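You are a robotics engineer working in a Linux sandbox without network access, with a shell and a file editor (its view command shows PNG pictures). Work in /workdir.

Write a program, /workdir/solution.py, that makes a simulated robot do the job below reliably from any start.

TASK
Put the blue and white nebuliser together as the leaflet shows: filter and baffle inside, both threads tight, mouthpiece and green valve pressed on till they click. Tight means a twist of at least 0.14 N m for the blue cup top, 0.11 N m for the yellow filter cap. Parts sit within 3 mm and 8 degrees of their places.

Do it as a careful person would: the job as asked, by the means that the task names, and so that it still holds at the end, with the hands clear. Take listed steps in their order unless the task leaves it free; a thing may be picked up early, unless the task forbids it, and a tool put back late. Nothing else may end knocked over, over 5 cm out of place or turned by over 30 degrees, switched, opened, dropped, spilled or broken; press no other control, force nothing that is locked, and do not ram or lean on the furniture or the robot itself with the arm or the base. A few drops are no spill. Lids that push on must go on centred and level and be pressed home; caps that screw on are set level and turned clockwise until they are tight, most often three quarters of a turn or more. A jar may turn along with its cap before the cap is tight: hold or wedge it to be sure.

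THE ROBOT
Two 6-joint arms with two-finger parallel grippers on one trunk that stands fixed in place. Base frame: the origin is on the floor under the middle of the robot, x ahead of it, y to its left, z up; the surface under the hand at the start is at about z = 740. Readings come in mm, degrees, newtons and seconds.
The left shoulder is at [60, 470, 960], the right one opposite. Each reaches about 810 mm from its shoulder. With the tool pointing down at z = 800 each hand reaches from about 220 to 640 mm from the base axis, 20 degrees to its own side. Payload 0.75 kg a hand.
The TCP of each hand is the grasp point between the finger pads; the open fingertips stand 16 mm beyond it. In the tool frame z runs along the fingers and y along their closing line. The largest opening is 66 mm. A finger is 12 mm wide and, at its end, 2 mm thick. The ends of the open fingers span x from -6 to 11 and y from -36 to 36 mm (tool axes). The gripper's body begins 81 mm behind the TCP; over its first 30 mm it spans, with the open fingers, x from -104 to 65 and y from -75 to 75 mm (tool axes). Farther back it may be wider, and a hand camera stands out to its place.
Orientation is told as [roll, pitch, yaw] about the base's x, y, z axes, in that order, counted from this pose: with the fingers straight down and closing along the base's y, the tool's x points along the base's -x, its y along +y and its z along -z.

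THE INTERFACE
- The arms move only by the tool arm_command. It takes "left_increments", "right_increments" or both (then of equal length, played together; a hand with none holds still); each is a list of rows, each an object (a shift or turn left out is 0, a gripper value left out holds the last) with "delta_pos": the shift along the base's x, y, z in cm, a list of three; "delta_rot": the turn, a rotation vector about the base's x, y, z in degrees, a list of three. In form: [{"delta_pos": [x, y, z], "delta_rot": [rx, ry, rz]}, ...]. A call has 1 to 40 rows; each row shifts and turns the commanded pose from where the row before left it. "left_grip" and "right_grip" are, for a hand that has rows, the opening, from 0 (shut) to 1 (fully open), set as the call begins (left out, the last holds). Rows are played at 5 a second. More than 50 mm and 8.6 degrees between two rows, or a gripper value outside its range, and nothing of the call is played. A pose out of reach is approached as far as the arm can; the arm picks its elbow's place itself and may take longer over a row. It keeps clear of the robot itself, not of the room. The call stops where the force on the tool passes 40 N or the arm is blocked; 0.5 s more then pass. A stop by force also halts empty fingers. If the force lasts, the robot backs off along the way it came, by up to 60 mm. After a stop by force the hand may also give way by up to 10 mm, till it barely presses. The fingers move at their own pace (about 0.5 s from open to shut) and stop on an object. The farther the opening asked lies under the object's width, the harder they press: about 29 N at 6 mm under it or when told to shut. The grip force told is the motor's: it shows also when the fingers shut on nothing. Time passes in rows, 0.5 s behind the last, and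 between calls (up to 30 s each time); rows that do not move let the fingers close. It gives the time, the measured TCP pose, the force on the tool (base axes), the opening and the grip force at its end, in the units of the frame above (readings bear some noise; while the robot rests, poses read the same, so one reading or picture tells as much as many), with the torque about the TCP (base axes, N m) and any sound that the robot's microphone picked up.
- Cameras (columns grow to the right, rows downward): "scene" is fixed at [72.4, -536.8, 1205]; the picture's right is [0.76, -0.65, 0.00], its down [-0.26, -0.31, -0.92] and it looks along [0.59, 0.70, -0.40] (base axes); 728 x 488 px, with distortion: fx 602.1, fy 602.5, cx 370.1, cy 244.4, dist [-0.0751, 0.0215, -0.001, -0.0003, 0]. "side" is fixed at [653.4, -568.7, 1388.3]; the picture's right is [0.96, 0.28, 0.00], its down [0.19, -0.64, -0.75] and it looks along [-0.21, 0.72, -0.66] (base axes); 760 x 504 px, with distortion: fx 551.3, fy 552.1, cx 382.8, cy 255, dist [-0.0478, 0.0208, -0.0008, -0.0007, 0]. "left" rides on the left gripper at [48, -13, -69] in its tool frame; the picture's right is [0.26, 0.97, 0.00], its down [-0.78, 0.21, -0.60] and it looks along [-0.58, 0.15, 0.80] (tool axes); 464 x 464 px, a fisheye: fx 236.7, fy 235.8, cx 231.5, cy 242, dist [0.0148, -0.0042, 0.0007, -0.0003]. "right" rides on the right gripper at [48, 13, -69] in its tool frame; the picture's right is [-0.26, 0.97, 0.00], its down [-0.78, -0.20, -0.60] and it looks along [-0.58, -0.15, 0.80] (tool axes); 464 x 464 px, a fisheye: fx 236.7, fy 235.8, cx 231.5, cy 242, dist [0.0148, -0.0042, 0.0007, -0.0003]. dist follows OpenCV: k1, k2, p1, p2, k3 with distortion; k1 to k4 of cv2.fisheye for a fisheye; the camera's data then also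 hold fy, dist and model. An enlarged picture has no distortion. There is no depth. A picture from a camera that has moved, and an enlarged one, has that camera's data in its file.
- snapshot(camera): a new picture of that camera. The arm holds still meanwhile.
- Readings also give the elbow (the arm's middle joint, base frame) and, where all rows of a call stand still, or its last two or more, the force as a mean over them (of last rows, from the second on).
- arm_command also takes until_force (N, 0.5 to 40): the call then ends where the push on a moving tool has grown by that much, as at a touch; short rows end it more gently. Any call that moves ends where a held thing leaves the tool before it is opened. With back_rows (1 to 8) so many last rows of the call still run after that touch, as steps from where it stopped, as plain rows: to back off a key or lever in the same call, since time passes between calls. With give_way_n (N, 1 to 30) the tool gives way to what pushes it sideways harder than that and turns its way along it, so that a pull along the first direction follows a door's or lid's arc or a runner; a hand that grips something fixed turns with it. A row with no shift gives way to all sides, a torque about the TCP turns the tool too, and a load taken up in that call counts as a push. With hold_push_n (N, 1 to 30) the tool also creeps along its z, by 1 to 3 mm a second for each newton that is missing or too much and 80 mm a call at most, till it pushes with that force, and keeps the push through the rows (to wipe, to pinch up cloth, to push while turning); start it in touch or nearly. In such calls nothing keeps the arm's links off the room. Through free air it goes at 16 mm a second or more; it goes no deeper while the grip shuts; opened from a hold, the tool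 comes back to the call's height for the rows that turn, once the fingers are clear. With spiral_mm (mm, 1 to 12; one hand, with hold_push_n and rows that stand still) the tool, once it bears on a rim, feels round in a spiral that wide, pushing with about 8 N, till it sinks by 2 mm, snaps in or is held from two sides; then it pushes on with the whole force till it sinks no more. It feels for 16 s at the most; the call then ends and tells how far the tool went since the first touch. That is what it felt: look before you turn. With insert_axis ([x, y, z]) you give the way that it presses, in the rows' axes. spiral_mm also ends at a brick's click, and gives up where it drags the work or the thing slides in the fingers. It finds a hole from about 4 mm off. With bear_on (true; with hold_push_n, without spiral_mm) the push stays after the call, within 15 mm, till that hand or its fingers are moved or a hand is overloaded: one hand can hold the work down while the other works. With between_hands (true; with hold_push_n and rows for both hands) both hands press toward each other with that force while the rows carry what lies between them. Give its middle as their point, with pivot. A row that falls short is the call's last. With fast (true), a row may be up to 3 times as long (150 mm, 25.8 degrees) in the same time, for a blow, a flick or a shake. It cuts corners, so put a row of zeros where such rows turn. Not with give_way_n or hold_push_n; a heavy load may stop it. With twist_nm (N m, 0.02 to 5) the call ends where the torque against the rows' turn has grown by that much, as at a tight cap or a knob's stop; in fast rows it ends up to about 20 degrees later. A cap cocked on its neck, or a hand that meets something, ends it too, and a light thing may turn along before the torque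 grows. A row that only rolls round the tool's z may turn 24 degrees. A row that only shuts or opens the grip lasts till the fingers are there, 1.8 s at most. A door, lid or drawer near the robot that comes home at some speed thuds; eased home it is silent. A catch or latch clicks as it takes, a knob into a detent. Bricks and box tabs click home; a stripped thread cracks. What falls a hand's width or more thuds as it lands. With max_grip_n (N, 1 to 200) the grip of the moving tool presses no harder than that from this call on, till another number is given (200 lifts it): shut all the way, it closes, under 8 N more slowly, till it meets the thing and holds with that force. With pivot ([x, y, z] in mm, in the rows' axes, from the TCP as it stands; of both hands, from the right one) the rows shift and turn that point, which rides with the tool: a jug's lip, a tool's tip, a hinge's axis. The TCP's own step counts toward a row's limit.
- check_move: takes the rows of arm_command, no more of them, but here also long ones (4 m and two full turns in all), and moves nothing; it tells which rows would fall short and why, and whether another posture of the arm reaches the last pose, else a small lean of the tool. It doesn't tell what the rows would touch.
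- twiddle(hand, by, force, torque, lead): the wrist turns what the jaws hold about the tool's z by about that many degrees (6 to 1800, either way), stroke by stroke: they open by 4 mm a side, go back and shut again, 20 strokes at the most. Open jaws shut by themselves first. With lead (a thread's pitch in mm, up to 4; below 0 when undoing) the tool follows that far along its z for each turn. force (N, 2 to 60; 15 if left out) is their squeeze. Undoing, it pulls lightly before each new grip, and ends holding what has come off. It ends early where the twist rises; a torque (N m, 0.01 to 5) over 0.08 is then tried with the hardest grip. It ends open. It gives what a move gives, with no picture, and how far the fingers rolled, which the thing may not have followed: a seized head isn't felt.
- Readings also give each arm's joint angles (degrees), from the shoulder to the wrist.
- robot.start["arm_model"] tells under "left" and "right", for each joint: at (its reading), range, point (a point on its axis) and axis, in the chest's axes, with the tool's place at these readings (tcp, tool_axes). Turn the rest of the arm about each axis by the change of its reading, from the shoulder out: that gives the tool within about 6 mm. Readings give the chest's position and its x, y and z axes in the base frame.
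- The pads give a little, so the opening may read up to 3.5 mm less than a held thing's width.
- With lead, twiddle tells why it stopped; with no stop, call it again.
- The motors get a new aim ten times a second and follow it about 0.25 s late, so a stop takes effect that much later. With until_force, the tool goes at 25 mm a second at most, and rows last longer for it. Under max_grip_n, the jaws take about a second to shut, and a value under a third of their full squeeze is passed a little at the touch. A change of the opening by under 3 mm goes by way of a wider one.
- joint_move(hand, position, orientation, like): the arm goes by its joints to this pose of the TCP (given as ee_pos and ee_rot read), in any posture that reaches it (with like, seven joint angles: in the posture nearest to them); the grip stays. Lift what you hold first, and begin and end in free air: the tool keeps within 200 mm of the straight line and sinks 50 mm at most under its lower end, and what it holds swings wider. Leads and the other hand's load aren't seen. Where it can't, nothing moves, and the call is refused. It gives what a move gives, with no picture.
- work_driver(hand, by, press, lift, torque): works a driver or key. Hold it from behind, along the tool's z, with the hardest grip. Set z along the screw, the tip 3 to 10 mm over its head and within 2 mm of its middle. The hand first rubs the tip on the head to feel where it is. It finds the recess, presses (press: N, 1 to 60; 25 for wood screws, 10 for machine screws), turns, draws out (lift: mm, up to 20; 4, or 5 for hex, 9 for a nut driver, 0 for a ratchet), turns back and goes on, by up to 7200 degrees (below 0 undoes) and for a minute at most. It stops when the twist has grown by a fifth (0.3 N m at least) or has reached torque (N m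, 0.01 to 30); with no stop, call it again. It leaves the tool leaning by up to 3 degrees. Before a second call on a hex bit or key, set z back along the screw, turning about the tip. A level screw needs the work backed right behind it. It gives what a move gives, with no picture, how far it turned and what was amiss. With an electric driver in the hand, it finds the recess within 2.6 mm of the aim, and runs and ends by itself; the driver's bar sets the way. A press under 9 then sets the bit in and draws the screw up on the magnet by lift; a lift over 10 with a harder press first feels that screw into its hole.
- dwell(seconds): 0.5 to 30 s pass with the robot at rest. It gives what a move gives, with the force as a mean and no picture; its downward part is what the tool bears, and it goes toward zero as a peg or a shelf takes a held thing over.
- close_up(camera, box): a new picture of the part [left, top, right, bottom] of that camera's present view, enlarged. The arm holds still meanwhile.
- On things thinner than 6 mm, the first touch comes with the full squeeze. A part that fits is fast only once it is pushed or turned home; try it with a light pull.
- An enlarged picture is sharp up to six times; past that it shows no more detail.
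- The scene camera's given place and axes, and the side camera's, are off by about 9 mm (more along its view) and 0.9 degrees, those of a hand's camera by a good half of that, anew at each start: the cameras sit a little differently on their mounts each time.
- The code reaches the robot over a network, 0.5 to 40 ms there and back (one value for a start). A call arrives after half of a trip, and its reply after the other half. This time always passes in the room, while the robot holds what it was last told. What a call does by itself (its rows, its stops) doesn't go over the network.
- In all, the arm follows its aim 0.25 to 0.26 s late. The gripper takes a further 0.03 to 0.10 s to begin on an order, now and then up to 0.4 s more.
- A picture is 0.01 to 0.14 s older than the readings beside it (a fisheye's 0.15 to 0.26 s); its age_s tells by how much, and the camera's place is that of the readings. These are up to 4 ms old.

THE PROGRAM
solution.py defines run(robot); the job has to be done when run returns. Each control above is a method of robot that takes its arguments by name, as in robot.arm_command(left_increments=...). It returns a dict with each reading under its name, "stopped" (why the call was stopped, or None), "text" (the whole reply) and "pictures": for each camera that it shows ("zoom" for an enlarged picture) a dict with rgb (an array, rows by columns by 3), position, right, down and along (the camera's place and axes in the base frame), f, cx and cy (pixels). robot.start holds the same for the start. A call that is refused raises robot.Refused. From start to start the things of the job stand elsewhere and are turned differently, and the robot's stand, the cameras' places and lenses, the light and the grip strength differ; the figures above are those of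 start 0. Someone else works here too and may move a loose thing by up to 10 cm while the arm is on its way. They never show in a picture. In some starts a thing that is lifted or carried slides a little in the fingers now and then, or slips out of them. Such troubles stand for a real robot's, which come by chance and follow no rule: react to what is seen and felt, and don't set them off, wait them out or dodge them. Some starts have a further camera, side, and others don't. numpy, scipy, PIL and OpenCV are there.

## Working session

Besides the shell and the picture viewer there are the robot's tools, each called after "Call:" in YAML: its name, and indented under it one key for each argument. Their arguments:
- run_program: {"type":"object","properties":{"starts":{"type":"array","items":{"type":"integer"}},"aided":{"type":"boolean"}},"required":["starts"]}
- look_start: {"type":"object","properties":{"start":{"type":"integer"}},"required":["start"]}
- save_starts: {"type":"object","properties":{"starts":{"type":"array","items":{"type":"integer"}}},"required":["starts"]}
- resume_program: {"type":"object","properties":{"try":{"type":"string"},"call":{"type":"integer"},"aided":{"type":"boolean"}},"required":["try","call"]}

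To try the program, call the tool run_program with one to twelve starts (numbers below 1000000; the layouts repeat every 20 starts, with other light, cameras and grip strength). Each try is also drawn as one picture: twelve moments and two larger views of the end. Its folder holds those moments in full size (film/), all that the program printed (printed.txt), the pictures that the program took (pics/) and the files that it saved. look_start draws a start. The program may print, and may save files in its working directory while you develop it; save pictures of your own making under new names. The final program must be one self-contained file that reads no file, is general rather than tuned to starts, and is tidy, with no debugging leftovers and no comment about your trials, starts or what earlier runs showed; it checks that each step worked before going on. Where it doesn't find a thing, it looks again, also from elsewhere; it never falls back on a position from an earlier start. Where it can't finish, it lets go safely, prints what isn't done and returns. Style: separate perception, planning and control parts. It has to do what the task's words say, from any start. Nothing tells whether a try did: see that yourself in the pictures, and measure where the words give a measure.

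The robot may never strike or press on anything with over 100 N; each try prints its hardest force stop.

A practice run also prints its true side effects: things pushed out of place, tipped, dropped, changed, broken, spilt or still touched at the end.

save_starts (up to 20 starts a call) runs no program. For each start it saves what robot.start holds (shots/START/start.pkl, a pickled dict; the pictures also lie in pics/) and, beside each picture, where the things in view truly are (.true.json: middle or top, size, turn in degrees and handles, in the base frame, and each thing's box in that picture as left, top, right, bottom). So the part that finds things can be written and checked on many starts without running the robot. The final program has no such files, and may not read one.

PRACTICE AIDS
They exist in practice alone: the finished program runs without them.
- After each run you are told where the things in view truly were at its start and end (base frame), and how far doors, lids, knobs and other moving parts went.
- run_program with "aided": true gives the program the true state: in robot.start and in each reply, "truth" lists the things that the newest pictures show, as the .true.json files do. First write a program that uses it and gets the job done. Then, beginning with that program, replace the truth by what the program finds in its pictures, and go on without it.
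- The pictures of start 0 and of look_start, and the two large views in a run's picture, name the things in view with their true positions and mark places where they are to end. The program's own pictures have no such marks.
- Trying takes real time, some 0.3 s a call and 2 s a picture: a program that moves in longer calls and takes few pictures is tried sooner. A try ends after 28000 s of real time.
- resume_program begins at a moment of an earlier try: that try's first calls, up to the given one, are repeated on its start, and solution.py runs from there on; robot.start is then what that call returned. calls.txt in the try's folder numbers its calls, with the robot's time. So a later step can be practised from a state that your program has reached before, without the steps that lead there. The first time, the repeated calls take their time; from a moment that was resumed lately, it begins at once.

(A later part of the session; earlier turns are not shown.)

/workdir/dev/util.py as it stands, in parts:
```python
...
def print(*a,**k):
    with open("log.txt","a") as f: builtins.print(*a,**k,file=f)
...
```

```bash
cd /workdir; cat runs/009*/log.txt | cut -c1-420
```

```text
[0, 0, -30] {'left_grip': 0} [380. 100. 790.] lag [ 0.08 -0.37 -0.07  0.04 -0.03  0.16]
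 t 2.5 [379.5, 101.8, 786.6] [0.4, 0.3, -0.1] [1.0, 0.2, 1.1] [0.07, 0.07, 0.03] 0.0 25.3 None []
[0, 0, -26] {} [380. 100. 764.] lag [ 0.06 -0.1  -0.37  0.04 -0.    0.16]
 t 4.3 [378.7, 102.5, 761.6] [0.4, 0.3, -0.1] [-0.5, -0.3, 1.3] [0.04, 0.05, 0.0] 0.0 25.5 None []
[0, 0, -4] {} [380. 100. 760.] lag [ 0.08 -0.11 -0.36  0.05  0.01  0.16]
 t 5.3 [378.9, 102.6, 757.6] [0.4, 0.3, -0.1] [-0.3, 0.4, 0.7] [0.08, 0.03, 0.03] 0.0 25.7 None []
[0, 0, -4] {} [380. 100. 756.] lag [ 0.08  0.12 -0.41  0.05 -0.23  0.16]
 t 6.2 [378.6, 102.9, 755.3] [0.4, 0.3, -0.1] [-3.5, 4.1, 8.3] [0.11, 0.05, 0.05] 0.0 25.4 None []
[0, 0, -4] {} [380. 100. 752.] lag [ 0.07  0.58 -0.41  0.1  -0.68  0.14]
 t 7.2 [378.7, 102.9, 755.2] [0.4, 0.3, -0.1] [-6.5, 7.5, 16.1] [0.14, 0.09, 0.02] 0.0 25.6 None []
[0, 0, -4] {} [380. 100. 748.] lag [ 0.07  1.05 -0.42  0.12 -1.12  0.08]
 t 8.1 [378.8, 102.8, 755.1] [0.4, 0.3, -0.1] [-7.5, 9.1, 23.5] [0.2, 0.18, 0.04] 0.0 25.8 None []
[0, 0, -4] {} [380. 100. 744.] lag [ 0.06  1.57 -0.54  0.15 -1.47  0.07]
 t 9.1 [378.8, 102.8, 755.1] [0.4, 0.2, -0.1] [-9.7, 11.3, 29.6] [0.27, 0.24, 0.03] 0.0 25.9 None []
[0, 0, -4] {} [380. 100. 740.] lag [ 0.06  2.05 -0.61  0.15 -1.85  0.07]
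 t 10.0 [378.9, 102.8, 755.0] [0.4, 0.2, -0.1] [-12.9, 15.3, 34.4] [0.27, 0.21, 0.02] 0.0 25.2 None []
[0, 0, -4] {} [380. 100. 736.] lag [-0.06  2.52 -0.52  0.02 -2.06  0.05]
 t 11.5 [378.8, 100.7, 755.3] [0.0, 0.0, -0.1] [-1.1, 0.5, 7.2] [0.13, 0.05, 0.0] 0.3 1.6 None []
[0, 0, -4] {} [380. 100. 732.] lag [-0.06  3.04 -0.65  0.02 -2.4   0.05]
 t 12.4 [378.8, 100.7, 755.2] [0.0, 0.0, -0.1] [-3.6, 4.1, 13.0] [0.18, 0.13, 0.0] 0.3 1.4 None []
[0, 0, -4] {} [380. 100. 728.] lag [-0.06  3.54 -0.72  0.02 -2.82  0.05]
 t 13.4 [378.9, 100.6, 755.2] [0.0, 0.0, -0.1] [-6.6, 8.0, 19.3] [0.19, 0.16, -0.01] 0.3 1.4 None []
[0, 0, 4] {} [380. 100. 732.] lag [-0.05  3.04 -0.65  0.02 -2.4   0.05]
 t 14.4 [378.9, 100.7, 755.2] [0.0, 0.0, -0.1] [-5.0, 6.6, 16.7] [0.1, 0.05, -0.01] 0.3 1.2 None []
[0, 0, 4] {} [380. 100. 736.] lag [-0.06  2.55 -0.59  0.02 -1.97  0.05]
 t 15.3 [378.8, 100.7, 755.3] [0.0, 0.0, -0.1] [-2.7, 2.7, 10.6] [-0.01, 0.0, -0.01] 0.3 1.2 None []
[0, 0, 4] {} [380. 100. 740.] lag [-0.06  2.06 -0.54  0.01 -1.54  0.05]
 t 16.3 [378.7, 100.7, 755.4] [0.0, 0.0, -0.1] [0.3, -1.0, 2.6] [-0.09, -0.09, -0.01] 0.3 0.6 None []
[0, 0, 4] {} [380. 100. 744.] lag [-0.06  1.57 -0.45  0.01 -1.39  0.05]
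 t 17.2 [378.3, 101.2, 755.5] [0.2, 0.2, -0.1] [1.3, -2.4, -1.2] [-0.1, -0.08, 0.01] 0.0 0.1 None []
[0, 0, 4] {} [380. 100. 748.] lag [-0.05  1.11 -0.43  0.03 -1.51  0.05]
 t 18.2 [377.0, 102.9, 755.7] [0.6, 0.5, -0.1] [1.3, -2.2, -2.3] [-0.09, -0.09, 0.02] 0.0 0.0 None []
[0, 0, 4] {} [380. 100. 752.] lag [-0.04  1.   -0.42  0.03 -1.5   0.06]
 t 19.1 [376.9, 103.2, 758.8] [0.7, 0.6, -0.1] [2.7, -3.3, -1.7] [-0.09, -0.04, 0.01] 0.0 0.0 None []
[0, 0, 4] {} [380. 100. 756.] lag [-0.07  1.02 -0.47  0.02 -1.44  0.05]
 t 20.0 [376.7, 103.0, 762.8] [0.7, 0.6, -0.1] [2.1, -2.6, -1.4] [-0.07, -0.09, 0.01] 0.0 0.1 None []
[0, 0, 4] {} [380. 100. 760.] lag [-0.05  0.96 -0.48  0.02 -1.38  0.06]
 t 21.0 [376.7, 103.3, 766.2] [0.7, 0.6, -0.1] [1.9, -2.7, -2.9] [-0.05, -0.09, 0.08] 0.0 0.0 None []
[0, 0, 4] {} [380. 100. 764.] lag [-0.05  0.91 -0.48  0.02 -1.38  0.06]
 t 21.9 [376.5, 103.5, 769.7] [0.7, 0.6, -0.1] [2.2, -2.1, -2.5] [-0.08, -0.07, 0.01] 0.0 0.0 None []
[0, 0, 30] {} [380. 100. 794.] lag [-0.06  0.67 -0.34  0.   -1.8   0.06]
 t 23.1 [375.4, 104.6, 798.3] [1.1, 1.0, -0.1] [1.0, -0.5, -1.9] [-0.04, -0.03, -0.01] 0.0 0.0 None []
[0, 0, -15] {} [380. 100. 779.] lag [-0.04  2.33 -0.08  0.02 -2.21  0.06]
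 t 24.2 [379.0, 100.7, 798.6] [0.0, 0.0, -0.1] [-0.6, 1.2, 1.2] [0.07, 0.04, 0.02] 0.0 0.1 None []
[0, 0, -60] {'until_force': 4} [380. 100. 719.] lag [-0.02  4.78 -1.01  0.05 -3.36  0.06]
 t 28.2 [380.0, 100.0, 755.7] [-0.3, -0.3, -0.1] [-0.5, 0.3, 1.5] [-0.06, -0.09, 0.01] 0.0 0.1 stopped in row 17 (left hand): the force on the tool changed by as much as was asked; the commanded pose now lies on the row's line, as far along as the tool got ["stopped in row 17 (left hand): the force on the tool changed by as much as was asked; the commanded pose now lies on the row's line, as far along as the tool got
[0, 0, 0] {} [380. 100. 719.] lag [-0.02  4.78 -1.01  0.05 -3.36  0.06]
 t 29.4 [380.0, 100.0, 755.7] [-0.3, -0.3, -0.1] [-1.1, 0.3, 0.1] [-0.06, -0.07, 0.0] 0.0 0.1 None []
[0, 0, 0] {'hold_push_n': 8} [380. 100. 719.] lag [-0.02  4.76 -0.99  0.05 -3.35  0.06]
 t 31.9 [380.1, 99.9, 755.6] [-0.3, -0.3, -0.1] [-3.0, 2.3, 6.2] [0.01, -0.04, -0.01] 0.3 0.5 None []
[0, 0, 0] {} [380. 100. 719.] lag [-0.02  4.76 -0.99  0.05 -3.35  0.06]
 t 33.1 [380.1, 99.9, 755.6] [-0.3, -0.3, -0.1] [-2.6, 2.6, 5.4] [0.02, -0.01, 0.0] 0.3 0.8 None []
[0, 0, 0] {'hold_push_n': 20} [380. 100. 719.] lag [ 0.    4.73 -0.96  0.04 -3.31  0.07]
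 t 36.6 [380.3, 99.8, 755.5] [-0.3, -0.3, -0.1] [-10.2, 11.6, 21.4] [0.13, 0.09, 0.04] 0.3 0.4 None []
[0, 0, 0] {} [380. 100. 719.] lag [ 0.    4.72 -0.96  0.04 -3.3   0.07]
 t 37.8 [380.3, 99.8, 755.4] [-0.3, -0.3, -0.1] [-11.8, 10.7, 21.8] [0.14, 0.1, 0.05] 0.3 1.3 None []
[0, 0, 0] {'hold_push_n': 20, 'bear_on': True} [380. 100. 719.] lag [ 0.    4.72 -0.93  0.04 -3.36  0.07]
 t 41.3 [380.3, 99.8, 755.5] [-0.3, -0.3, -0.1] [-9.2, 11.3, 20.4] [0.16, 0.07, 0.01] 0.3 0.1 None []
[0, 0, 0] {} [380. 100. 719.] lag [ 0.    4.72 -0.93  0.04 -3.36  0.07]
 t 42.5 [380.3, 99.8, 755.5] [-0.3, -0.3, -0.1] [-9.4, 10.9, 20.9] [0.16, 0.09, 0.06] 0.3 0.3 None []
[0, 0, 0] {'hold_push_n': 2} [380. 100. 719.] lag [ 0.    4.73 -0.91  0.03 -3.55  0.07]
 t 45.0 [380.0, 100.1, 755.7] [-0.2, -0.2, -0.1] [-1.1, 1.5, 0.3] [0.09, 0.06, 0.0] 0.0 0.1 None []
[0, 0, 0] {} [380. 100. 719.] lag [ 0.    4.71 -0.88  0.03 -3.52  0.07]
 t 46.2 [380.1, 100.0, 755.7] [-0.2, -0.2, -0.1] [-1.2, 0.5, 0.2] [0.09, 0.09, 0.05] 0.0 0.1 None []
[0, 0, 30] {} [380. 100. 749.] lag [-0.01  2.75 -0.33  0.02 -3.33  0.07]
 t 47.8 [377.2, 103.1, 771.1] [0.7, 0.6, -0.1] [0.9, -1.4, -2.2] [-0.09, -0.07, 0.02] 0.0 0.1 None []
[0, 0, -10] {} [380. 100. 739.] lag [-0.02  4.01 -0.42  0.01 -3.74  0.07]
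 t 49.3 [378.9, 101.0, 771.5] [0.1, 0.1, -0.1] [-1.2, 0.3, -0.4] [0.06, 0.06, 0.02] 0.0 0.0 None []
[0, 0, 0] {'hold_push_n': 15, 'spiral_mm': 4} [380. 100. 739.] lag [ 0.18  3.92 -4.07  0.05  1.74  0.46]
 t 67.7 [376.6, 106.5, 755.6] [-1.2, -1.1, -0.3] [-2.5, 5.8, 13.1] [0.02, 0.11, 0.05] 0.5 2.1 None ['the left tool went since the first touch: [-3.9, 6.9, 0.0]']
[0, 0, 0] {} [380. 100. 739.] lag [ 0.17  3.9  -4.06  0.05  1.75  0.46]
 t 68.8 [376.6, 106.4, 755.5] [-1.2, -1.1, -0.3] [-2.8, 6.6, 13.2] [0.05, 0.1, 0.05] 0.8 2.5 None []
[0, 0, 30] {} [380. 100. 769.] lag [-0.48  1.41 -3.83  0.15  1.61 -0.15]
 t 70.3 [367.4, 109.0, 764.8] [0.7, 0.4, -0.4] [0.9, -0.2, -2.8] [-0.03, -0.07, -0.06] 0.0 0.0 None []
```

```bash
cd /workdir
python - <<'E'
import json,glob,collections
S=collections.defaultdict(set)
for f in glob.glob('shots/*/pics/*.true.json')+glob.glob('shots/*/*.true.json'):
    d=json.load(open(f)); d=d if isinstance(d,list) else d.get('things',d)
    for t in d: S[t['name']].add(tuple(t['size']))
for k,v in S.items(): print(k,v)
import pickle,os
print(os.path.exists('dev/geom.pkl'))
st=pickle.load(open('shots/3/start.pkl','rb')); print(st['arm_model']['left']); print(st['arm_model']['right']); print(st.keys())
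E
```

```text
nebuliser compressor {(170.0, 115.0, 73.0)}
white air filter {(16.0, 16.0, 24.0)}
medicine cup {(41.0, 41.0, 62.0)}
orange baffle {(21.0, 21.0, 50.0)}
yellow filter cap {(32.0, 32.0, 27.0)}
blue cup top {(45.0, 45.0, 40.0)}
white mouthpiece {(26.0, 60.0, 43.0)}
green valve cap {(22.0, 22.0, 16.0)}
air filter tray {(110.0, 170.0, 13.0)}
nebuliser parts tray {(190.0, 170.0, 16.0)}
False
{'at': [40.31, 6.52, 0.0, 91.78, 0.01, 82.41, 40.15], 'range': [[-175.0, 175.0], [-104.0, 70.0], [0.0, 0.0], [2.0, 178.0], [-175.0, 175.0], [-105.0, 126.0], [-175.0, 175.0]], 'point': [[60.0, 470.0, -48.0], [60.0, 470.0, 0.0], [60.0, 470.0, 0.0], [131.1, 409.7, 291.3], [282.0, 281.7, 262.4], [357.4, 217.6, 248.0], [356.4, 218.5, 143.3]], 'axis': [[0.0, 0.0, -1.0], [0.647, 0.7625, 0.0], [0.0, 0.0, 0.0], [0.647, 0.7625, 0.0], [-0.7545, 0.6402, 0.1443], [0.647, 0.7625, -0.0001], [0.0096, -0.0079, 0.9999]], 'slides': [False, False, False, False, False, False, False], 'tcp': [355.6, 219.2, 48.3], 'tool_axes': [[-1.0, 0.0021, 0.0088], [0.0021, 1.0, 0.0079], [-0.0088, 0.0079, -0.9999]]}
{'at': [43.59, 19.12, 0.0, 80.22, 0.04, 81.58, 43.26], 'range': [[-175.0, 175.0], [-104.0, 70.0], [0.0, 0.0], [2.0, 178.0], [-175.0, 175.0], [-105.0, 126.0], [-175.0, 175.0]], 'point': [[60.0, -470.0, -48.1], [60.0, -470.0, 0.0], [60.0, -470.0, 0.0], [171.9, -363.5, 263.9], [314.9, -227.4, 231.5], [386.3, -159.4, 215.2], [385.1, -160.5, 110.5]], 'axis': [[0.0, 0.0, 1.0], [-0.6895, 0.7243, 0.0], [0.0, 0.0, 0.0], [-0.6895, 0.7243, 0.0], [0.7147, 0.6803, -0.1624], [-0.6894, 0.7244, 0.0007], [-0.0122, -0.0106, -0.9999]], 'slides': [False, False, False, False, False, False, False], 'tcp': [384.0, -161.5, 15.5], 'tool_axes': [[-0.9999, -0.0047, 0.0114], [-0.0048, 0.9999, -0.0105], [-0.0114, -0.0106, -0.9999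]]}
dict_keys(['stopped', 'text', 't', 'left_ee_pos', 'left_ee_rot', 'left_wrist_force', 'left_torque', 'left_gripper_width', 'left_grip_force', 'left_joint angles', 'left_elbow', 'right_ee_pos', 'right_ee_rot', 'right_wrist_force', 'right_torque', 'right_gripper_width', 'right_grip_force', 'right_joint angles', 'right_elbow', 'chest position', 'chest axes', 'pictures', 'arm_model'])
```

View /tmp/a.png

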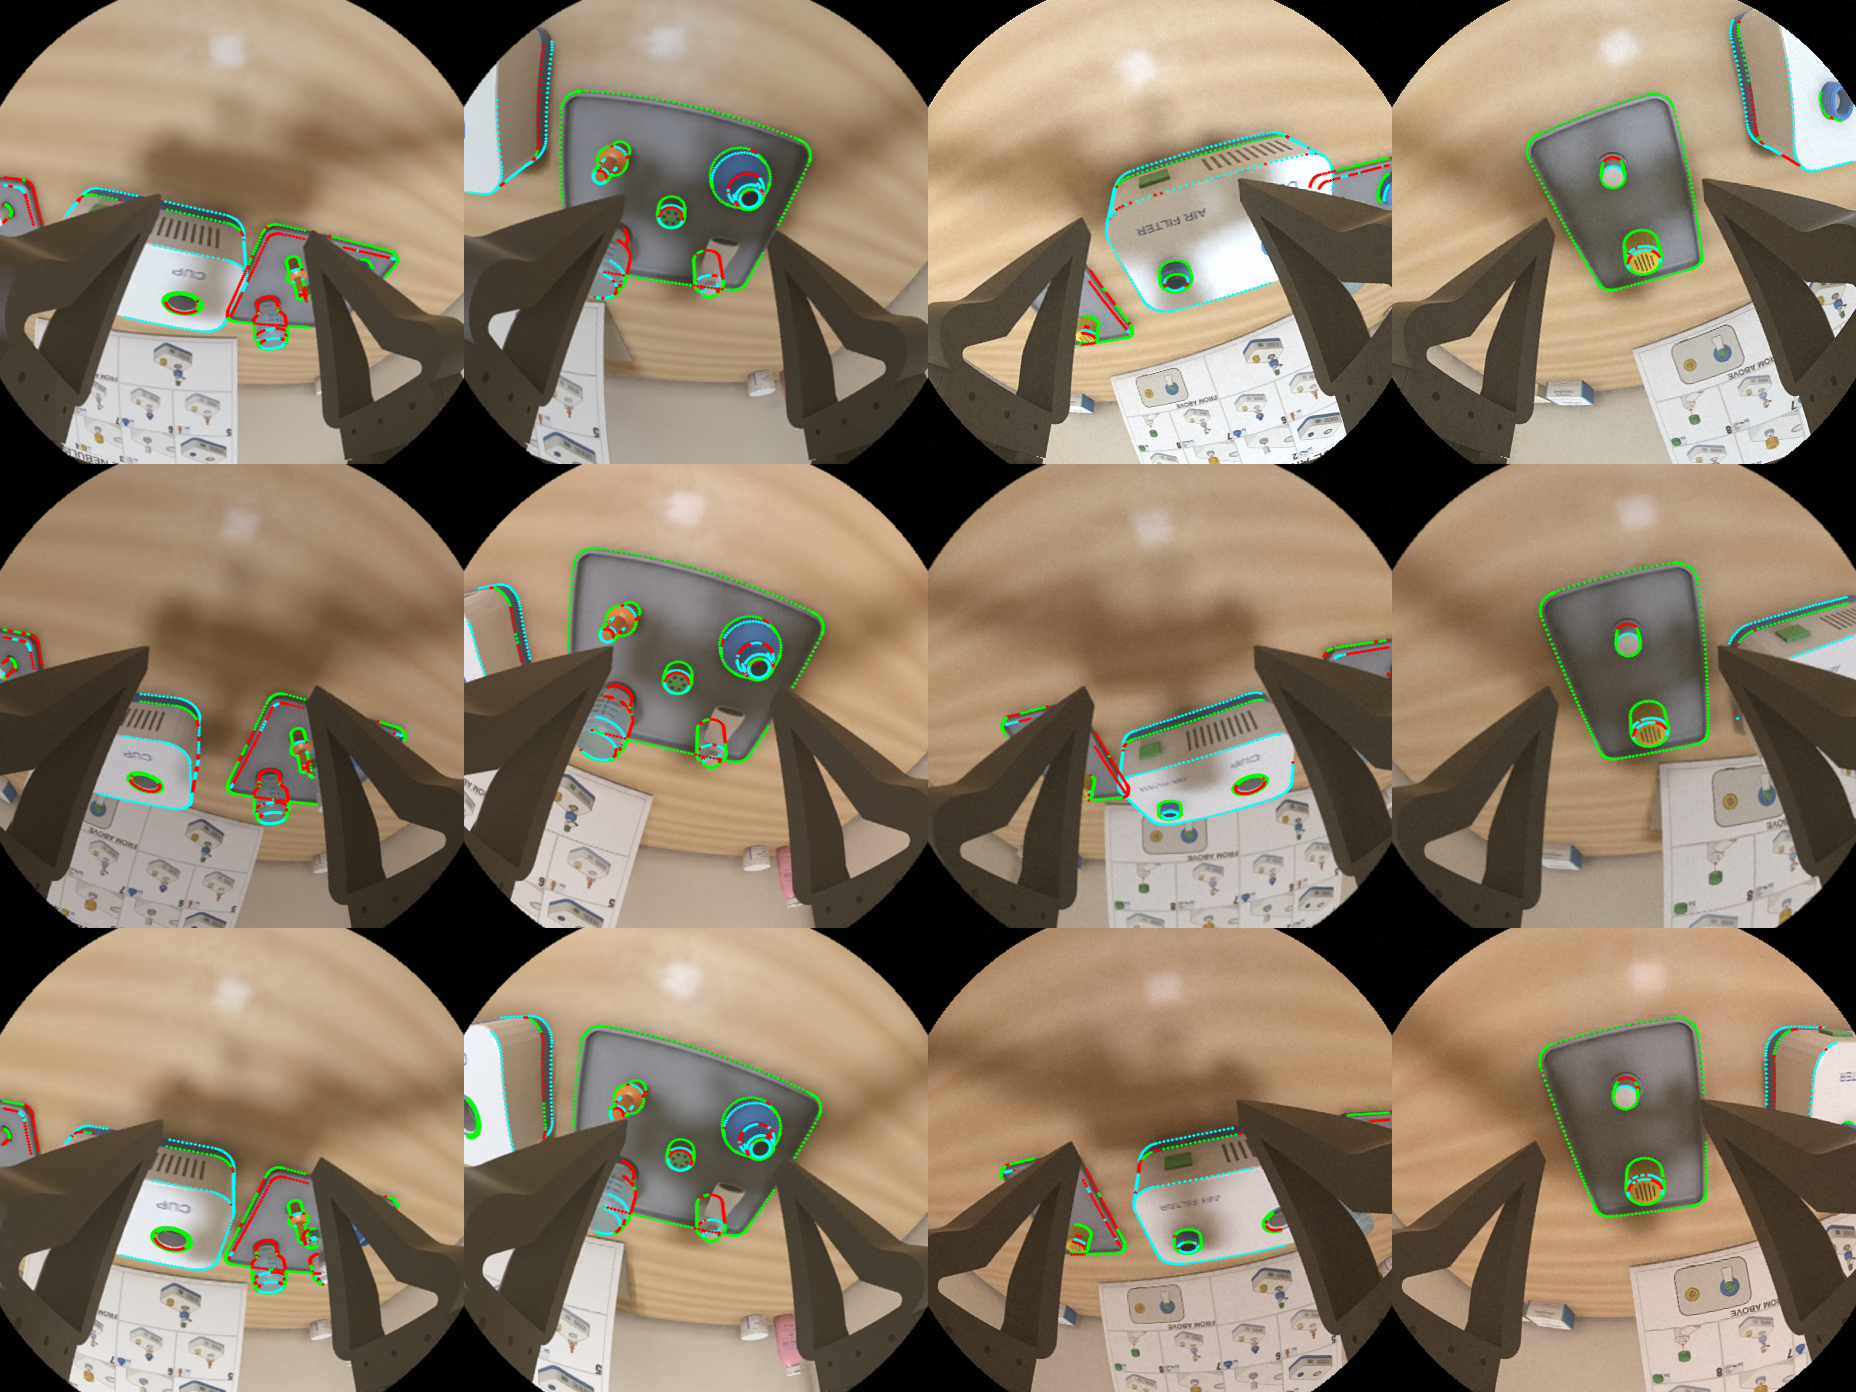

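```bash
mkdir -p /workdir/src; cd /workdir/src; cat > a_geometry.py <<'E'
"""Puts the nebuliser together, step by step as its leaflet shows.

The hand cameras do all the seeing. Outlines of the known shapes are fitted to their pictures, which tells
both where the things are and how far the hands really lie from their readings.
Lengths are in mm, angles in degrees, forces in N; poses are 4 x 4 matrices.
"""
import cv2
import numpy as np
from scipy.spatial import ConvexHull
from scipy.spatial.transform import Rotation

UP = np.array([0.0, 0.0, 1.0])
TOOL_DOWN = np.diag([-1.0, 1.0, -1.0])
TABLE = 740.0


class Trouble(Exception):
    """A step did not work out."""


# ======================================================================================================
# Geometry
# ======================================================================================================

def unit(v):
    return v / (np.linalg.norm(v, axis=-1, keepdims=True) + 1e-12)


def turn(vector):
    """The rotation matrix of a rotation vector."""
    return cv2.Rodrigues(np.radians(np.array(vector, float)))[0]


def turn_vector(matrix):
    return Rotation.from_matrix(matrix).as_rotvec(degrees=True)


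def frame(rotation=np.eye(3), origin=(0, 0, 0)):
    pose = np.eye(4)
    pose[:3, :3], pose[:3, 3] = rotation, origin
    return pose


def frame_of_axes(axes, origin):
    u, _, v = np.linalg.svd(np.array(axes, float).T)
    return frame(u @ v, origin)


def shift(x=0.0, y=0.0, z=0.0):
    return frame(origin=(x, y, z))


def upright(origin, yaw=0.0):
    return frame(turn(yaw * UP), origin)


def yaw_of(pose):
    """How far the y axis of a pose is turned about the vertical."""
    return np.degrees(np.arctan2(-pose[0, 1], pose[1, 1]))


def wrapped(angle):
    return (angle + 180) % 360 - 180


def inverse(pose):
    return frame(pose[:3, :3].T, -pose[:3, :3].T @ pose[:3, 3])


def carry(pose, points):
    return np.asarray(points, float) @ pose[:3, :3].T + pose[:3, 3]


def nudge(change):
    """The pose of a shift and a rotation vector."""
    return frame(turn(change[3:6]), change[:3])


def gap(start, end):
    """Shift and rotation vector from one pose to another, in the axes that both are given in."""
    return np.r_[end[:3, 3] - start[:3, 3], turn_vector(end[:3, :3] @ start[:3, :3].T)]


def between(start, end, share):
    step = share * gap(start, end)
    return frame(turn(step[3:]) @ start[:3, :3], start[:3, 3] + step[:3])


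E
cat > b_shapes.py <<'E'
# ======================================================================================================
# Perception: the shapes of things
# ======================================================================================================

# How a thing differs from what lies behind it, as (brighter, redder than blue, greener).
CONTRAST = {'any': (0, 0, 0), 'white': (1, -0.2, 0), 'dark': (-1, 0, 0), 'blue': (0, -1, 0),
            'yellow': (0, 0.7, 0.7), 'orange': (0, 1, -0.3), 'green': (0, 0, 1), 'clear': (0.2, -0.8, 1)}

# The columns of a table of edge points.
POINT, TANGENT, NORMAL, KEY, LENGTH = slice(0, 3), slice(3, 6), slice(6, 9), slice(9, 12), 12


def contrast(colour):
    return unit(np.array(CONTRAST[colour], float))


def edge_table(points, tangent, normal, key, length):
    edges = np.empty((len(points), 13))
    edges[:, POINT], edges[:, TANGENT], edges[:, NORMAL] = points, tangent, normal
    edges[:, KEY], edges[:, LENGTH] = key, length
    return edges


def perimeter(core, radius):
    """Samples round a rectangle with rounded corners: centre, outward way, straight length and arc."""
    count = int(np.clip(0.9 * radius, 7, 16))
    corners = np.array([(1, 1), (-1, 1), (-1, -1), (1, -1), (1, 1)]) * core
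    rows = []
    for quarter, (here, following) in enumerate(zip(corners, corners[1:])):
        for angle in (quarter + (np.arange(count) + 0.5) / count) * np.pi / 2:
            rows.append([*here, 0, np.cos(angle), np.sin(angle), 0, 0, np.pi / 2 / count])
        length, angle = np.linalg.norm(following - here), (quarter + 1) * np.pi / 2
        steps = int(np.ceil(length / 4))
        for step in range(steps):
            centre = here + (step + 0.5) / steps * (following - here)
            rows.append([*centre, 0, np.cos(angle), np.sin(angle), 0, length / steps, 0])
    rows = np.array(rows)
    return rows[:, :3], rows[:, 3:6], rows[:, 6], rows[:, 7]


class Lathe:
    """A profile of (radius, height, sharpness of the crease) swept round an axis or a rectangular core."""

    def __init__(self, profile, colour, at=(0, 0, 0), core=(0, 0)):
        self.r, self.z, self.crease = np.array(profile, float).T
        self.at, self.core, self.key = np.array(at, float), np.array(core, float), contrast(colour)
        self.normal = unit(np.c_[np.diff(self.z), -np.diff(self.r)])
        self.centre, self.out, self.straight, self.arc = perimeter(self.core, self.r.max())
        self.hulls = [np.r_[self.ring(i), self.ring(i + 1)] for i in np.flatnonzero(self.normal[:, 0] > 0.01)]
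        self.bottom = self.z.min() - 0.5
        section = np.zeros((int(10 * np.ptp(self.z)) + 12, int(10 * self.r.max()) + 8), np.uint8)
        corners = np.c_[np.where(self.r > 0, 10 * self.r, -5), 10 * (self.z - self.bottom)]
        cv2.fillPoly(section, [np.round(corners).astype(np.int32)], 1)
        self.section = cv2.erode(section, np.ones((5, 5), np.uint8))

    def ring(self, i):
        return self.at + self.centre + self.r[i] * self.out + self.z[i] * UP

    def contains(self, points):
        points = points - self.at
        beyond = np.maximum(np.abs(points[..., :2]) - self.core, 0)
        row = np.clip(10 * (points[..., 2] - self.bottom), 0, self.section.shape[0] - 1)
        column = np.minimum(10 * np.hypot(beyond[..., 0], beyond[..., 1]), self.section.shape[1] - 1)
        return self.section[row.astype(int), column.astype(int)] > 0

    def edges(self, eye):
        return [*self.rims(eye - self.at), *self.flanks(eye - self.at)]

    def rims(self, eye):
        reach = ((eye - self.centre) * self.out).sum(1)
        facing = [nr * (reach - self.r[i]) + nz * (eye[2] - self.z[i]) > 0
                  for i, (nr, nz) in enumerate(self.normal)]
        for i in range(1, len(self.r) - 1):
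            below, above = self.normal[i - 1], self.normal[i]
            convex = below[0] * above[1] > below[1] * above[0]
            normal = (below + above)[0] * self.out + (below + above)[1] * UP
            length = self.straight + self.r[i] * self.arc
            for chosen, key, weight in (((facing[i - 1] != facing[i]) & convex, self.key, 1),
                                        (facing[i - 1] & facing[i], 0, self.crease[i])):
                if weight and chosen.any():
                    yield edge_table(self.ring(i), np.cross(UP, self.out), normal, key, weight * length)[chosen]

    def flanks(self, eye):
        for signs in [(1, 1), (1, -1), (-1, 1), (-1, -1)] if self.core.any() else [(0, 0)]:
            axis = np.r_[self.core * signs, 0]
            x, y, height = eye - axis
            for i in np.flatnonzero(self.normal[:, 0] > 0.05):
                nr, nz = self.normal[i]
                cosine = (self.r[i] - nz * (height - self.z[i]) / nr) / (np.hypot(x, y) + 1e-9)
                if abs(cosine) >= 1:
                    continue
                dr, dz = self.r[i + 1] - self.r[i], self.z[i + 1] - self.z[i]
                count = int(np.ceil(np.hypot(dr, dz) / 1.5))
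                share = (np.arange(count) + 0.5) / count
                for angle in np.arctan2(y, x) + np.arccos(cosine) * np.array([1, -1]):
                    out = np.array([np.cos(angle), np.sin(angle), 0])
                    if (out[:2] * signs >= 0).all():
                        points = np.outer(self.r[i] + share * dr, out) + np.outer(self.z[i] + share * dz, UP)
                        yield edge_table(self.at + axis + points, unit(dr * out + dz * UP), nr * out + nz * UP,
                                         self.key, np.hypot(dr, dz) / count)


class Border:
    """A closed line where a colour ends: inside it (side 1), outside it (side -1) or, on a wall, below it."""
    hulls = ()

    def __init__(self, radius, at, colour, side=1, core=(0, 0), wall=False):
        centre, out, straight, arc = perimeter(np.array(core, float), radius)
        self.facing = out if wall else UP
        self.table = edge_table(centre + radius * out + at, np.cross(UP, out), UP if wall else side * out,
                                contrast(colour), straight + radius * arc)

    def contains(self, points):
        return False

    def edges(self, eye):
        return [self.table[(unit(eye - self.table[:, POINT]) * self.facing).sum(1) > 0.2]]


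class Block:
    """The convex hull of some corners; keep picks the points of its outline that are real edges."""

    def __init__(self, corners, colour, keep=None):
        self.corners, self.key, self.keep = np.array(corners, float), contrast(colour), keep
        hull = ConvexHull(self.corners)
        self.planes = hull.equations
        self.sides = [(*(set(hull.simplices[f]) & set(hull.simplices[g])), f, g)
                      for f, neighbours in enumerate(hull.neighbors) for g in neighbours if f < g]
        self.hulls = [np.concatenate([np.linspace(*self.corners[[a, b]], 5) for a, b, _, _ in self.sides])]

    def contains(self, points):
        return (points @ self.planes[:, :3].T + self.planes[:, 3]).max(-1) < -0.25

    def edges(self, eye):
        facing = self.planes[:, :3] @ eye + self.planes[:, 3] > 0
        tables = []
        for a, b, f, g in self.sides:
            if facing[f] != facing[g]:
                along = self.corners[b] - self.corners[a]
                count = int(np.ceil(np.linalg.norm(along)))
                points = self.corners[a] + np.outer((np.arange(count) + 0.5) / count, along)
                table = edge_table(points, unit(along), self.planes[f, :3] + self.planes[g, :3], self.key,
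                                   np.linalg.norm(along) / count)
                tables.append(table[self.keep(points)] if self.keep else table)
        return tables


class Shape:
    """Pieces that make up one rigid thing, with the origin in the middle of its foot."""

    def __init__(self, *pieces):
        self.pieces = pieces
        self.hulls = [hull for piece in pieces for hull in piece.hulls]
        size = np.linalg.norm(np.ptp(np.concatenate(self.hulls), axis=0)) if self.hulls else 1.0
        self.depths = 0.6 * 1.15 ** np.arange(np.log(size / 0.6) / np.log(1.15))

    def hit(self, origins, ways, pieces):
        points = origins[:, None] + ways[:, None] * self.depths[:, None]
        inside = np.zeros(points.shape[:2], bool)
        for piece in pieces:
            inside |= piece.contains(points)
        return inside.any(1)

    def edges(self, eye):
        """The edges that show from eye. One with the thing itself behind it has no known contrast."""
        tables = [np.zeros((0, 13))]
        for piece in self.pieces:
            edges = np.concatenate([tables[0], *piece.edges(eye)])
            edges = edges[~self.hit(edges[:, POINT], unit(eye - edges[:, POINT]), self.pieces)]
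            sight = unit(edges[:, POINT] - eye)
            edges[:, NORMAL] = unit(edges[:, NORMAL] - sight * (edges[:, NORMAL] * sight).sum(1, keepdims=True))
            alike = [other for other in self.pieces if other.hulls and piece.hulls and (other.key == piece.key).all()]
            inner = self.hit(edges[:, POINT] + 0.4 * edges[:, NORMAL], sight, alike) & edges[:, KEY].any(1)
            edges[inner, KEY] = 0
            edges[inner, LENGTH] *= 0.5
            tables.append(edges)
        return np.concatenate(tables)


def spout_pieces():
    sections = [(-8, 23, 10, 9), (-22, 24, 10.3, 8), (-39, 26.5, 12.6, 6), (-47, 27.5, 12.5, 5)]
    angle = np.linspace(0, 2 * np.pi, 16, endpoint=False)
    ovals = [np.c_[wide * np.cos(angle), np.full(16, y), z + high * np.sin(angle)] for y, z, wide, high in sections]
    joins = [y for y, *_ in sections[:-1]]
    return [Block(np.r_[a, b], 'white', lambda points: abs(points[:, 1:2] - joins).min(1) > 0.1)
            for a, b in zip(ovals, ovals[1:])]


def finger_shape(side):
    """A finger in the tool's axes, with its tip on the plane y = 0."""
    tip = [(9.5, 0, 15), (-0.5, 0, 15), (9.35, 1.8, 15), (0.2, 1.8, 15),
           (19.5, 5.5, -41), (-20.7, 5.5, -41), (20.2, 26.5, -41), (1.5, 21, -41)]
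    knuckle = [(x, y, z) for z, xs, ys in ((-38, (-21, 21), (5, 28)), (-55, (-26, 36), (5, 45)),
                                           (-70, (-26, 36), (5, 45))) for x in xs for y in ys]
    return Shape(Block(np.array(tip) * (1, side, 1), 'dark', lambda points: points[:, 2] > -25),
                 Block(np.array(knuckle) * (1, side, 1), 'dark', lambda points: np.zeros(len(points), bool)))


# The compressor's axes: x runs to the filter's end, y from the button's side to the back.
DECK = 62.0
HALF_DEPTH = 57.5
SOCKET_AT = np.array([50.0, 8.0, 0.0])
HOLDER_AT = np.array([-38.0, 8.0, 0.0])
SOCKET = [(8.7, 62, 0), (11.9, 62, 0), (11.9, 71.7, 0), (10.7, 73, 0), (8.7, 73, 1), (8.7, 62, 0)]
HOUSING = [(0, 0, 0), (22.2, 0, 0), (23.4, 0.8, 0), (23.4, 13, 0), (23, 13.1, 0), (23, 60.2, 1), (21.8, 62, 0),
           (0, 62, 0)]
PROFILES = {
    'filter': ('white', [(0, 0, 0), (6.9, 0, 0), (8, 1.1, 0), (8, 22.8, 0.5), (6.9, 24, 0), (0, 24, 0)]),
    'cap': ('yellow', [(0, 23, 0), (13, 23, 0), (13, 0, 0), (15.2, 0, 0), (15.9, 0.7, 0), (15.9, 23.7, 0.5),
                       (14.1, 27, 0.5), (0, 27, 0)]),
    'cup': ('clear', [(0, 0, 0), (12.5, 0, 0), (13.4, 1, 0), (13.4, 19, 0), (20.4, 27.5, 0), (20.4, 51.8, 0.5),
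                      (17.4, 51.8, 0), (17.2, 61.1, 0), (16.4, 62, 0), (15.5, 62, 0.5), (15.5, 27, 0), (0, 27, 0)]),
    'baffle': ('orange', [(0, 0, 0), (7.3, 0, 0), (7.3, 19.6, 0), (10.4, 22.1, 0), (10.4, 23.9, 0), (4.9, 28, 0),
                          (4.9, 48.7, 0.3), (4, 50, 0.3), (0, 50, 0)]),
    'top': ('blue', [(6.8, 26, 0), (18, 11, 0), (18, 0, 0), (21.4, 0, 0), (22.4, 0.8, 0), (22.4, 12.8, 0.3),
                     (20.5, 17.3, 0), (17.2, 20.5, 0), (12.4, 24.3, 0), (12.5, 28, 0.5), (9.4, 28, 0),
                     (9.4, 38.8, 0.3), (8.4, 40, 0), (6.8, 40, 1), (6.8, 26, 0)]),
    'mouthpiece': ('white', [(0, 0, 0), (12.3, 0, 0), (13, 0.6, 0), (13, 33.5, 0.5), (7, 34, 0), (7, 41.8, 0.3),
                             (5.9, 43, 0), (0, 43, 0)]),
    'valve': ('green', [(0, 0, 0), (10.4, 0, 0), (10.9, 0.5, 0), (10.9, 14.4, 0.5), (9.5, 16, 0.5), (0, 16, 0)]),
}

# Every thing has a round piece, by which it is sought.
ROUND = {name: Shape(Lathe(profile, colour)) for name, (colour, profile) in PROFILES.items()}
SHAPES = dict(ROUND)
SHAPES['mouthpiece'] = Shape(*ROUND['mouthpiece'].pieces, *spout_pieces())
SHAPES['compressor'] = Shape(Lathe(HOUSING, 'any', core=(62, 34.5)), Lathe(SOCKET, 'blue', SOCKET_AT),
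                             Border(18.3, HOLDER_AT + DECK * UP, 'blue'),
                             Border(15.6, HOLDER_AT + DECK * UP, 'blue', side=-1),
                             Border(23.4, 13.1 * UP, 'blue', core=(62, 34.5), wall=True))
ROUND['compressor'] = Shape(Lathe(SOCKET, 'blue'))
FINGERS = {side: finger_shape(side) for side in (1, -1)}


E
cat > c_vision.py <<'E'
# ======================================================================================================
# Perception: outlines in pictures
# ======================================================================================================

class View:
    """A fisheye picture from a hand camera."""

    def __init__(self, picture):
        self.rgb = picture['rgb']
        self.height, self.width = self.rgb.shape[:2]
        self.focal = np.array([picture['f'], picture['fy']])
        self.centre = np.array([picture['cx'], picture['cy']])
        self.distortion = picture['dist']
        self.per_degree = np.radians(picture['f'])
        red, green, blue = cv2.split(np.log(cv2.GaussianBlur(self.rgb.astype(np.float32), (0, 0), 0.7) + 12))
        self.tone = cv2.merge([(red + green + blue) / 3, red - blue, green - (red + blue) / 2])
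        rows, columns = np.mgrid[:self.height, :self.width]
        self.free = np.zeros((self.height, self.width), bool)
        self.free[3:-3, 3:-3] = (np.hypot(columns - self.centre[0], rows - self.centre[1])
                                 < 1.05 * self.focal[0])[3:-3, 3:-3]

    def project(self, points):
        radius = np.hypot(points[..., 0], points[..., 1]) + 1e-9
        angle = np.arctan2(radius, points[..., 2])
        square, (k1, k2, k3, k4) = angle * angle, self.distortion
        scale = angle * (1 + square * (k1 + square * (k2 + square * (k3 + square * k4)))) / radius
        return points[..., :2] * scale[..., None] * self.focal + self.centre

    def sample(self, pixels):
        return cv2.remap(self.tone, pixels.astype(np.float32), None, cv2.INTER_LINEAR,
                         borderMode=cv2.BORDER_REPLICATE)

    def within(self, pixels, mask):
        whole = np.clip(np.round(pixels), 0, (self.width - 1, self.height - 1)).astype(int)
        return mask[whole[..., 1], whole[..., 0]]

    def cover(self, shape, pose, margin=2):
        """The pixels that a shape at this pose in the camera's frame hides."""
        mask = np.zeros((self.height, self.width), np.uint8)
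        for hull in shape.hulls:
            points = carry(pose, hull)
            points = points[points[:, 2] > 3]
            if len(points) > 2:
                cv2.fillConvexPoly(mask, cv2.convexHull(np.round(self.project(points)).astype(np.int32)), 1)
        return cv2.dilate(mask, cv2.getStructuringElement(cv2.MORPH_ELLIPSE, (2 * margin + 1,) * 2)) > 0


class Outline:
    """The edges of one shape, matched against the edges in one view."""

    def __init__(self, view, shape, mask):
        self.view, self.shape, self.mask = view, shape, mask
        self.shown = self.score = 0.0

    def lay(self, pose):
        """Lays the shape into the picture, at a pose in the camera's frame."""
        edges = self.shape.edges(inverse(pose)[:3, 3])
        pixels = self.view.project(carry(pose, edges[:, POINT]))
        whole = edges[:, LENGTH].sum()
        shown = self.view.within(pixels, self.mask)
        self.edges, self.pixels = edges[shown], pixels[shown]
        self.shown = self.edges[:, LENGTH].sum() / (whole + 1e-9)
        points = self.edges[:, POINT]
        slope = np.stack([self.view.project(carry(pose, points + step)) - self.pixels
                          for step in 0.01 * np.eye(3)], -1) / 0.01
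        along = np.einsum('nij,nj->ni', slope, self.edges[:, TANGENT])
        across = unit(along[:, ::-1] * (1, -1))
        outward = np.einsum('ni,nij,nj->n', across, slope, self.edges[:, NORMAL])
        self.across = across * np.where(outward < 0, -1, 1)[:, None]
        self.length = self.edges[:, LENGTH] * np.linalg.norm(along, axis=1)
        pull = np.einsum('ni,nij->nj', self.across, slope)
        self.jacobian = np.c_[pull, np.radians(np.cross(points, pull))]

    def search(self, reach):
        """Finds the likeliest edges of the picture, up to reach pixels across each edge point."""
        self.found = self.strength = np.zeros((len(self.edges), 1))
        if not len(self.edges):
            return
        steps = np.arange(-np.ceil(reach) - 4, np.ceil(reach) + 5)
        line = self.pixels[:, None] + self.across[:, None] * steps[:, None]
        aside = 1.5 * (self.across[:, ::-1] * (-1, 1))[:, None]
        left, middle, right = (self.view.sample(line + k * aside) for k in (-1, 0, 1))
        tone = (left + middle + right) / 3
        change = tone[:, :-2] - tone[:, 2:]
        size, keys = np.linalg.norm(change * (1, 1, 1.5), axis=2), self.edges[:, KEY]
        size = np.where(keys.any(1)[:, None], np.minimum(size, 2 * (change * keys[:, None]).sum(2)), size)
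        before, here, after = size[:, :-2], size[:, 1:-1], size[:, 2:]
        peak = (here > before) & (here >= after) & self.view.within(line[:, 2:-2], self.mask)
        slant = np.linalg.norm((left - right)[:, 2:-2], axis=2)
        strength = peak * np.maximum(here - 0.8 * slant - 0.012, 0)
        place = steps[2:-2] + np.clip(0.5 * (before - after) / np.minimum(before - 2 * here + after, -1e-6), -0.5, 0.5)
        best = np.argsort(-strength, axis=1)[:, :5]
        strength, self.found = np.take_along_axis(strength, best, 1), np.take_along_axis(place, best, 1)
        self.strength = strength / (strength + 0.06)

    def match(self, pose, blur):
        """The normal equations that draw the pose onto the found edges within about blur pixels."""
        moved = (self.across * (self.view.project(carry(pose, self.edges[:, POINT])) - self.pixels)).sum(1)
        miss = self.found - moved[:, None]
        likely = self.strength ** 2 * np.exp(-0.5 * (miss / blur) ** 2)
        total = likely.sum(1)
        self.trust = total / (total + 0.04)
        self.score = self.trust @ self.length / (self.length.sum() + 1e-9)
        weighted = self.jacobian.T * self.trust * self.length / (25 * blur ** 2)
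        return weighted @ self.jacobian, weighted @ ((likely * miss).sum(1) / (total + 1e-12))


def align(outlines, place, mean, covariance):
    """Updates a Gaussian estimate so that the outlines, at the poses place(estimate), meet the picture."""
    estimate, posterior = mean.copy(), covariance
    poses = place(mean)
    links = np.zeros((len(outlines), 6, len(mean)))
    for k in np.flatnonzero(np.diag(covariance)):
        for link, pose, other in zip(links, poses, place(mean + 0.01 * (np.arange(len(mean)) == k))):
            if not np.array_equal(pose, other):
                link[:, k] = gap(np.eye(4), inverse(pose) @ other) / 0.01
    reaches = []
    for outline, link, pose in zip(outlines, links, poses):
        outline.lay(pose)
        doubt = ((outline.jacobian @ link @ covariance @ link.T) * outline.jacobian).sum(1)
        reaches.append(np.clip(2.5 * np.sqrt(doubt.max(initial=0)), 3, 30))
    stages = 2 + int(np.log(max(reaches, default=3) / 2) / np.log(2.2))
    for stage in range(stages):
        narrowed = [min(reach, 2 * 2.2 ** (stages - 1 - stage)) for reach in reaches]
        for outline, pose, reach in zip(outlines, place(estimate), narrowed):
            outline.lay(pose)
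            outline.search(reach)
        for share in (0.5, 0.42, 0.35, 0.3, 0.25, 0.2):
            information, pull = np.zeros_like(covariance), np.zeros_like(mean)
            for outline, link, pose, reach in zip(outlines, links, place(estimate), narrowed):
                matrix, vector = outline.match(pose, max(share * reach, 0.6))
                information += link.T @ matrix @ link
                pull += link.T @ vector
            posterior = np.linalg.solve(np.eye(len(mean)) + covariance @ information, covariance)
            estimate += 1.3 * (mean + posterior @ (pull + information @ (estimate - mean)) - estimate)
    for outline, pose in zip(outlines, place(estimate)):
        outline.match(pose, 0.8)
    return estimate, (posterior + posterior.T) / 2


def edge_contrast(view, mask, edges, to_camera, offsets):
    """For each offset of the edges, how much of them shows the contrast that they should have."""
    edges = edges[edges[:, KEY].any(1)]
    edges = edges[::len(edges) // 60 + 1]
    if not len(edges):
        return np.zeros(len(offsets))
    points = offsets[:, None] + edges[:, POINT]
    inner, outer = (view.project(carry(to_camera, points + way * edges[:, NORMAL])) for way in (-2.2, 2.2))
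    change = ((view.sample(inner) - view.sample(outer)) * edges[:, KEY]).sum(2)
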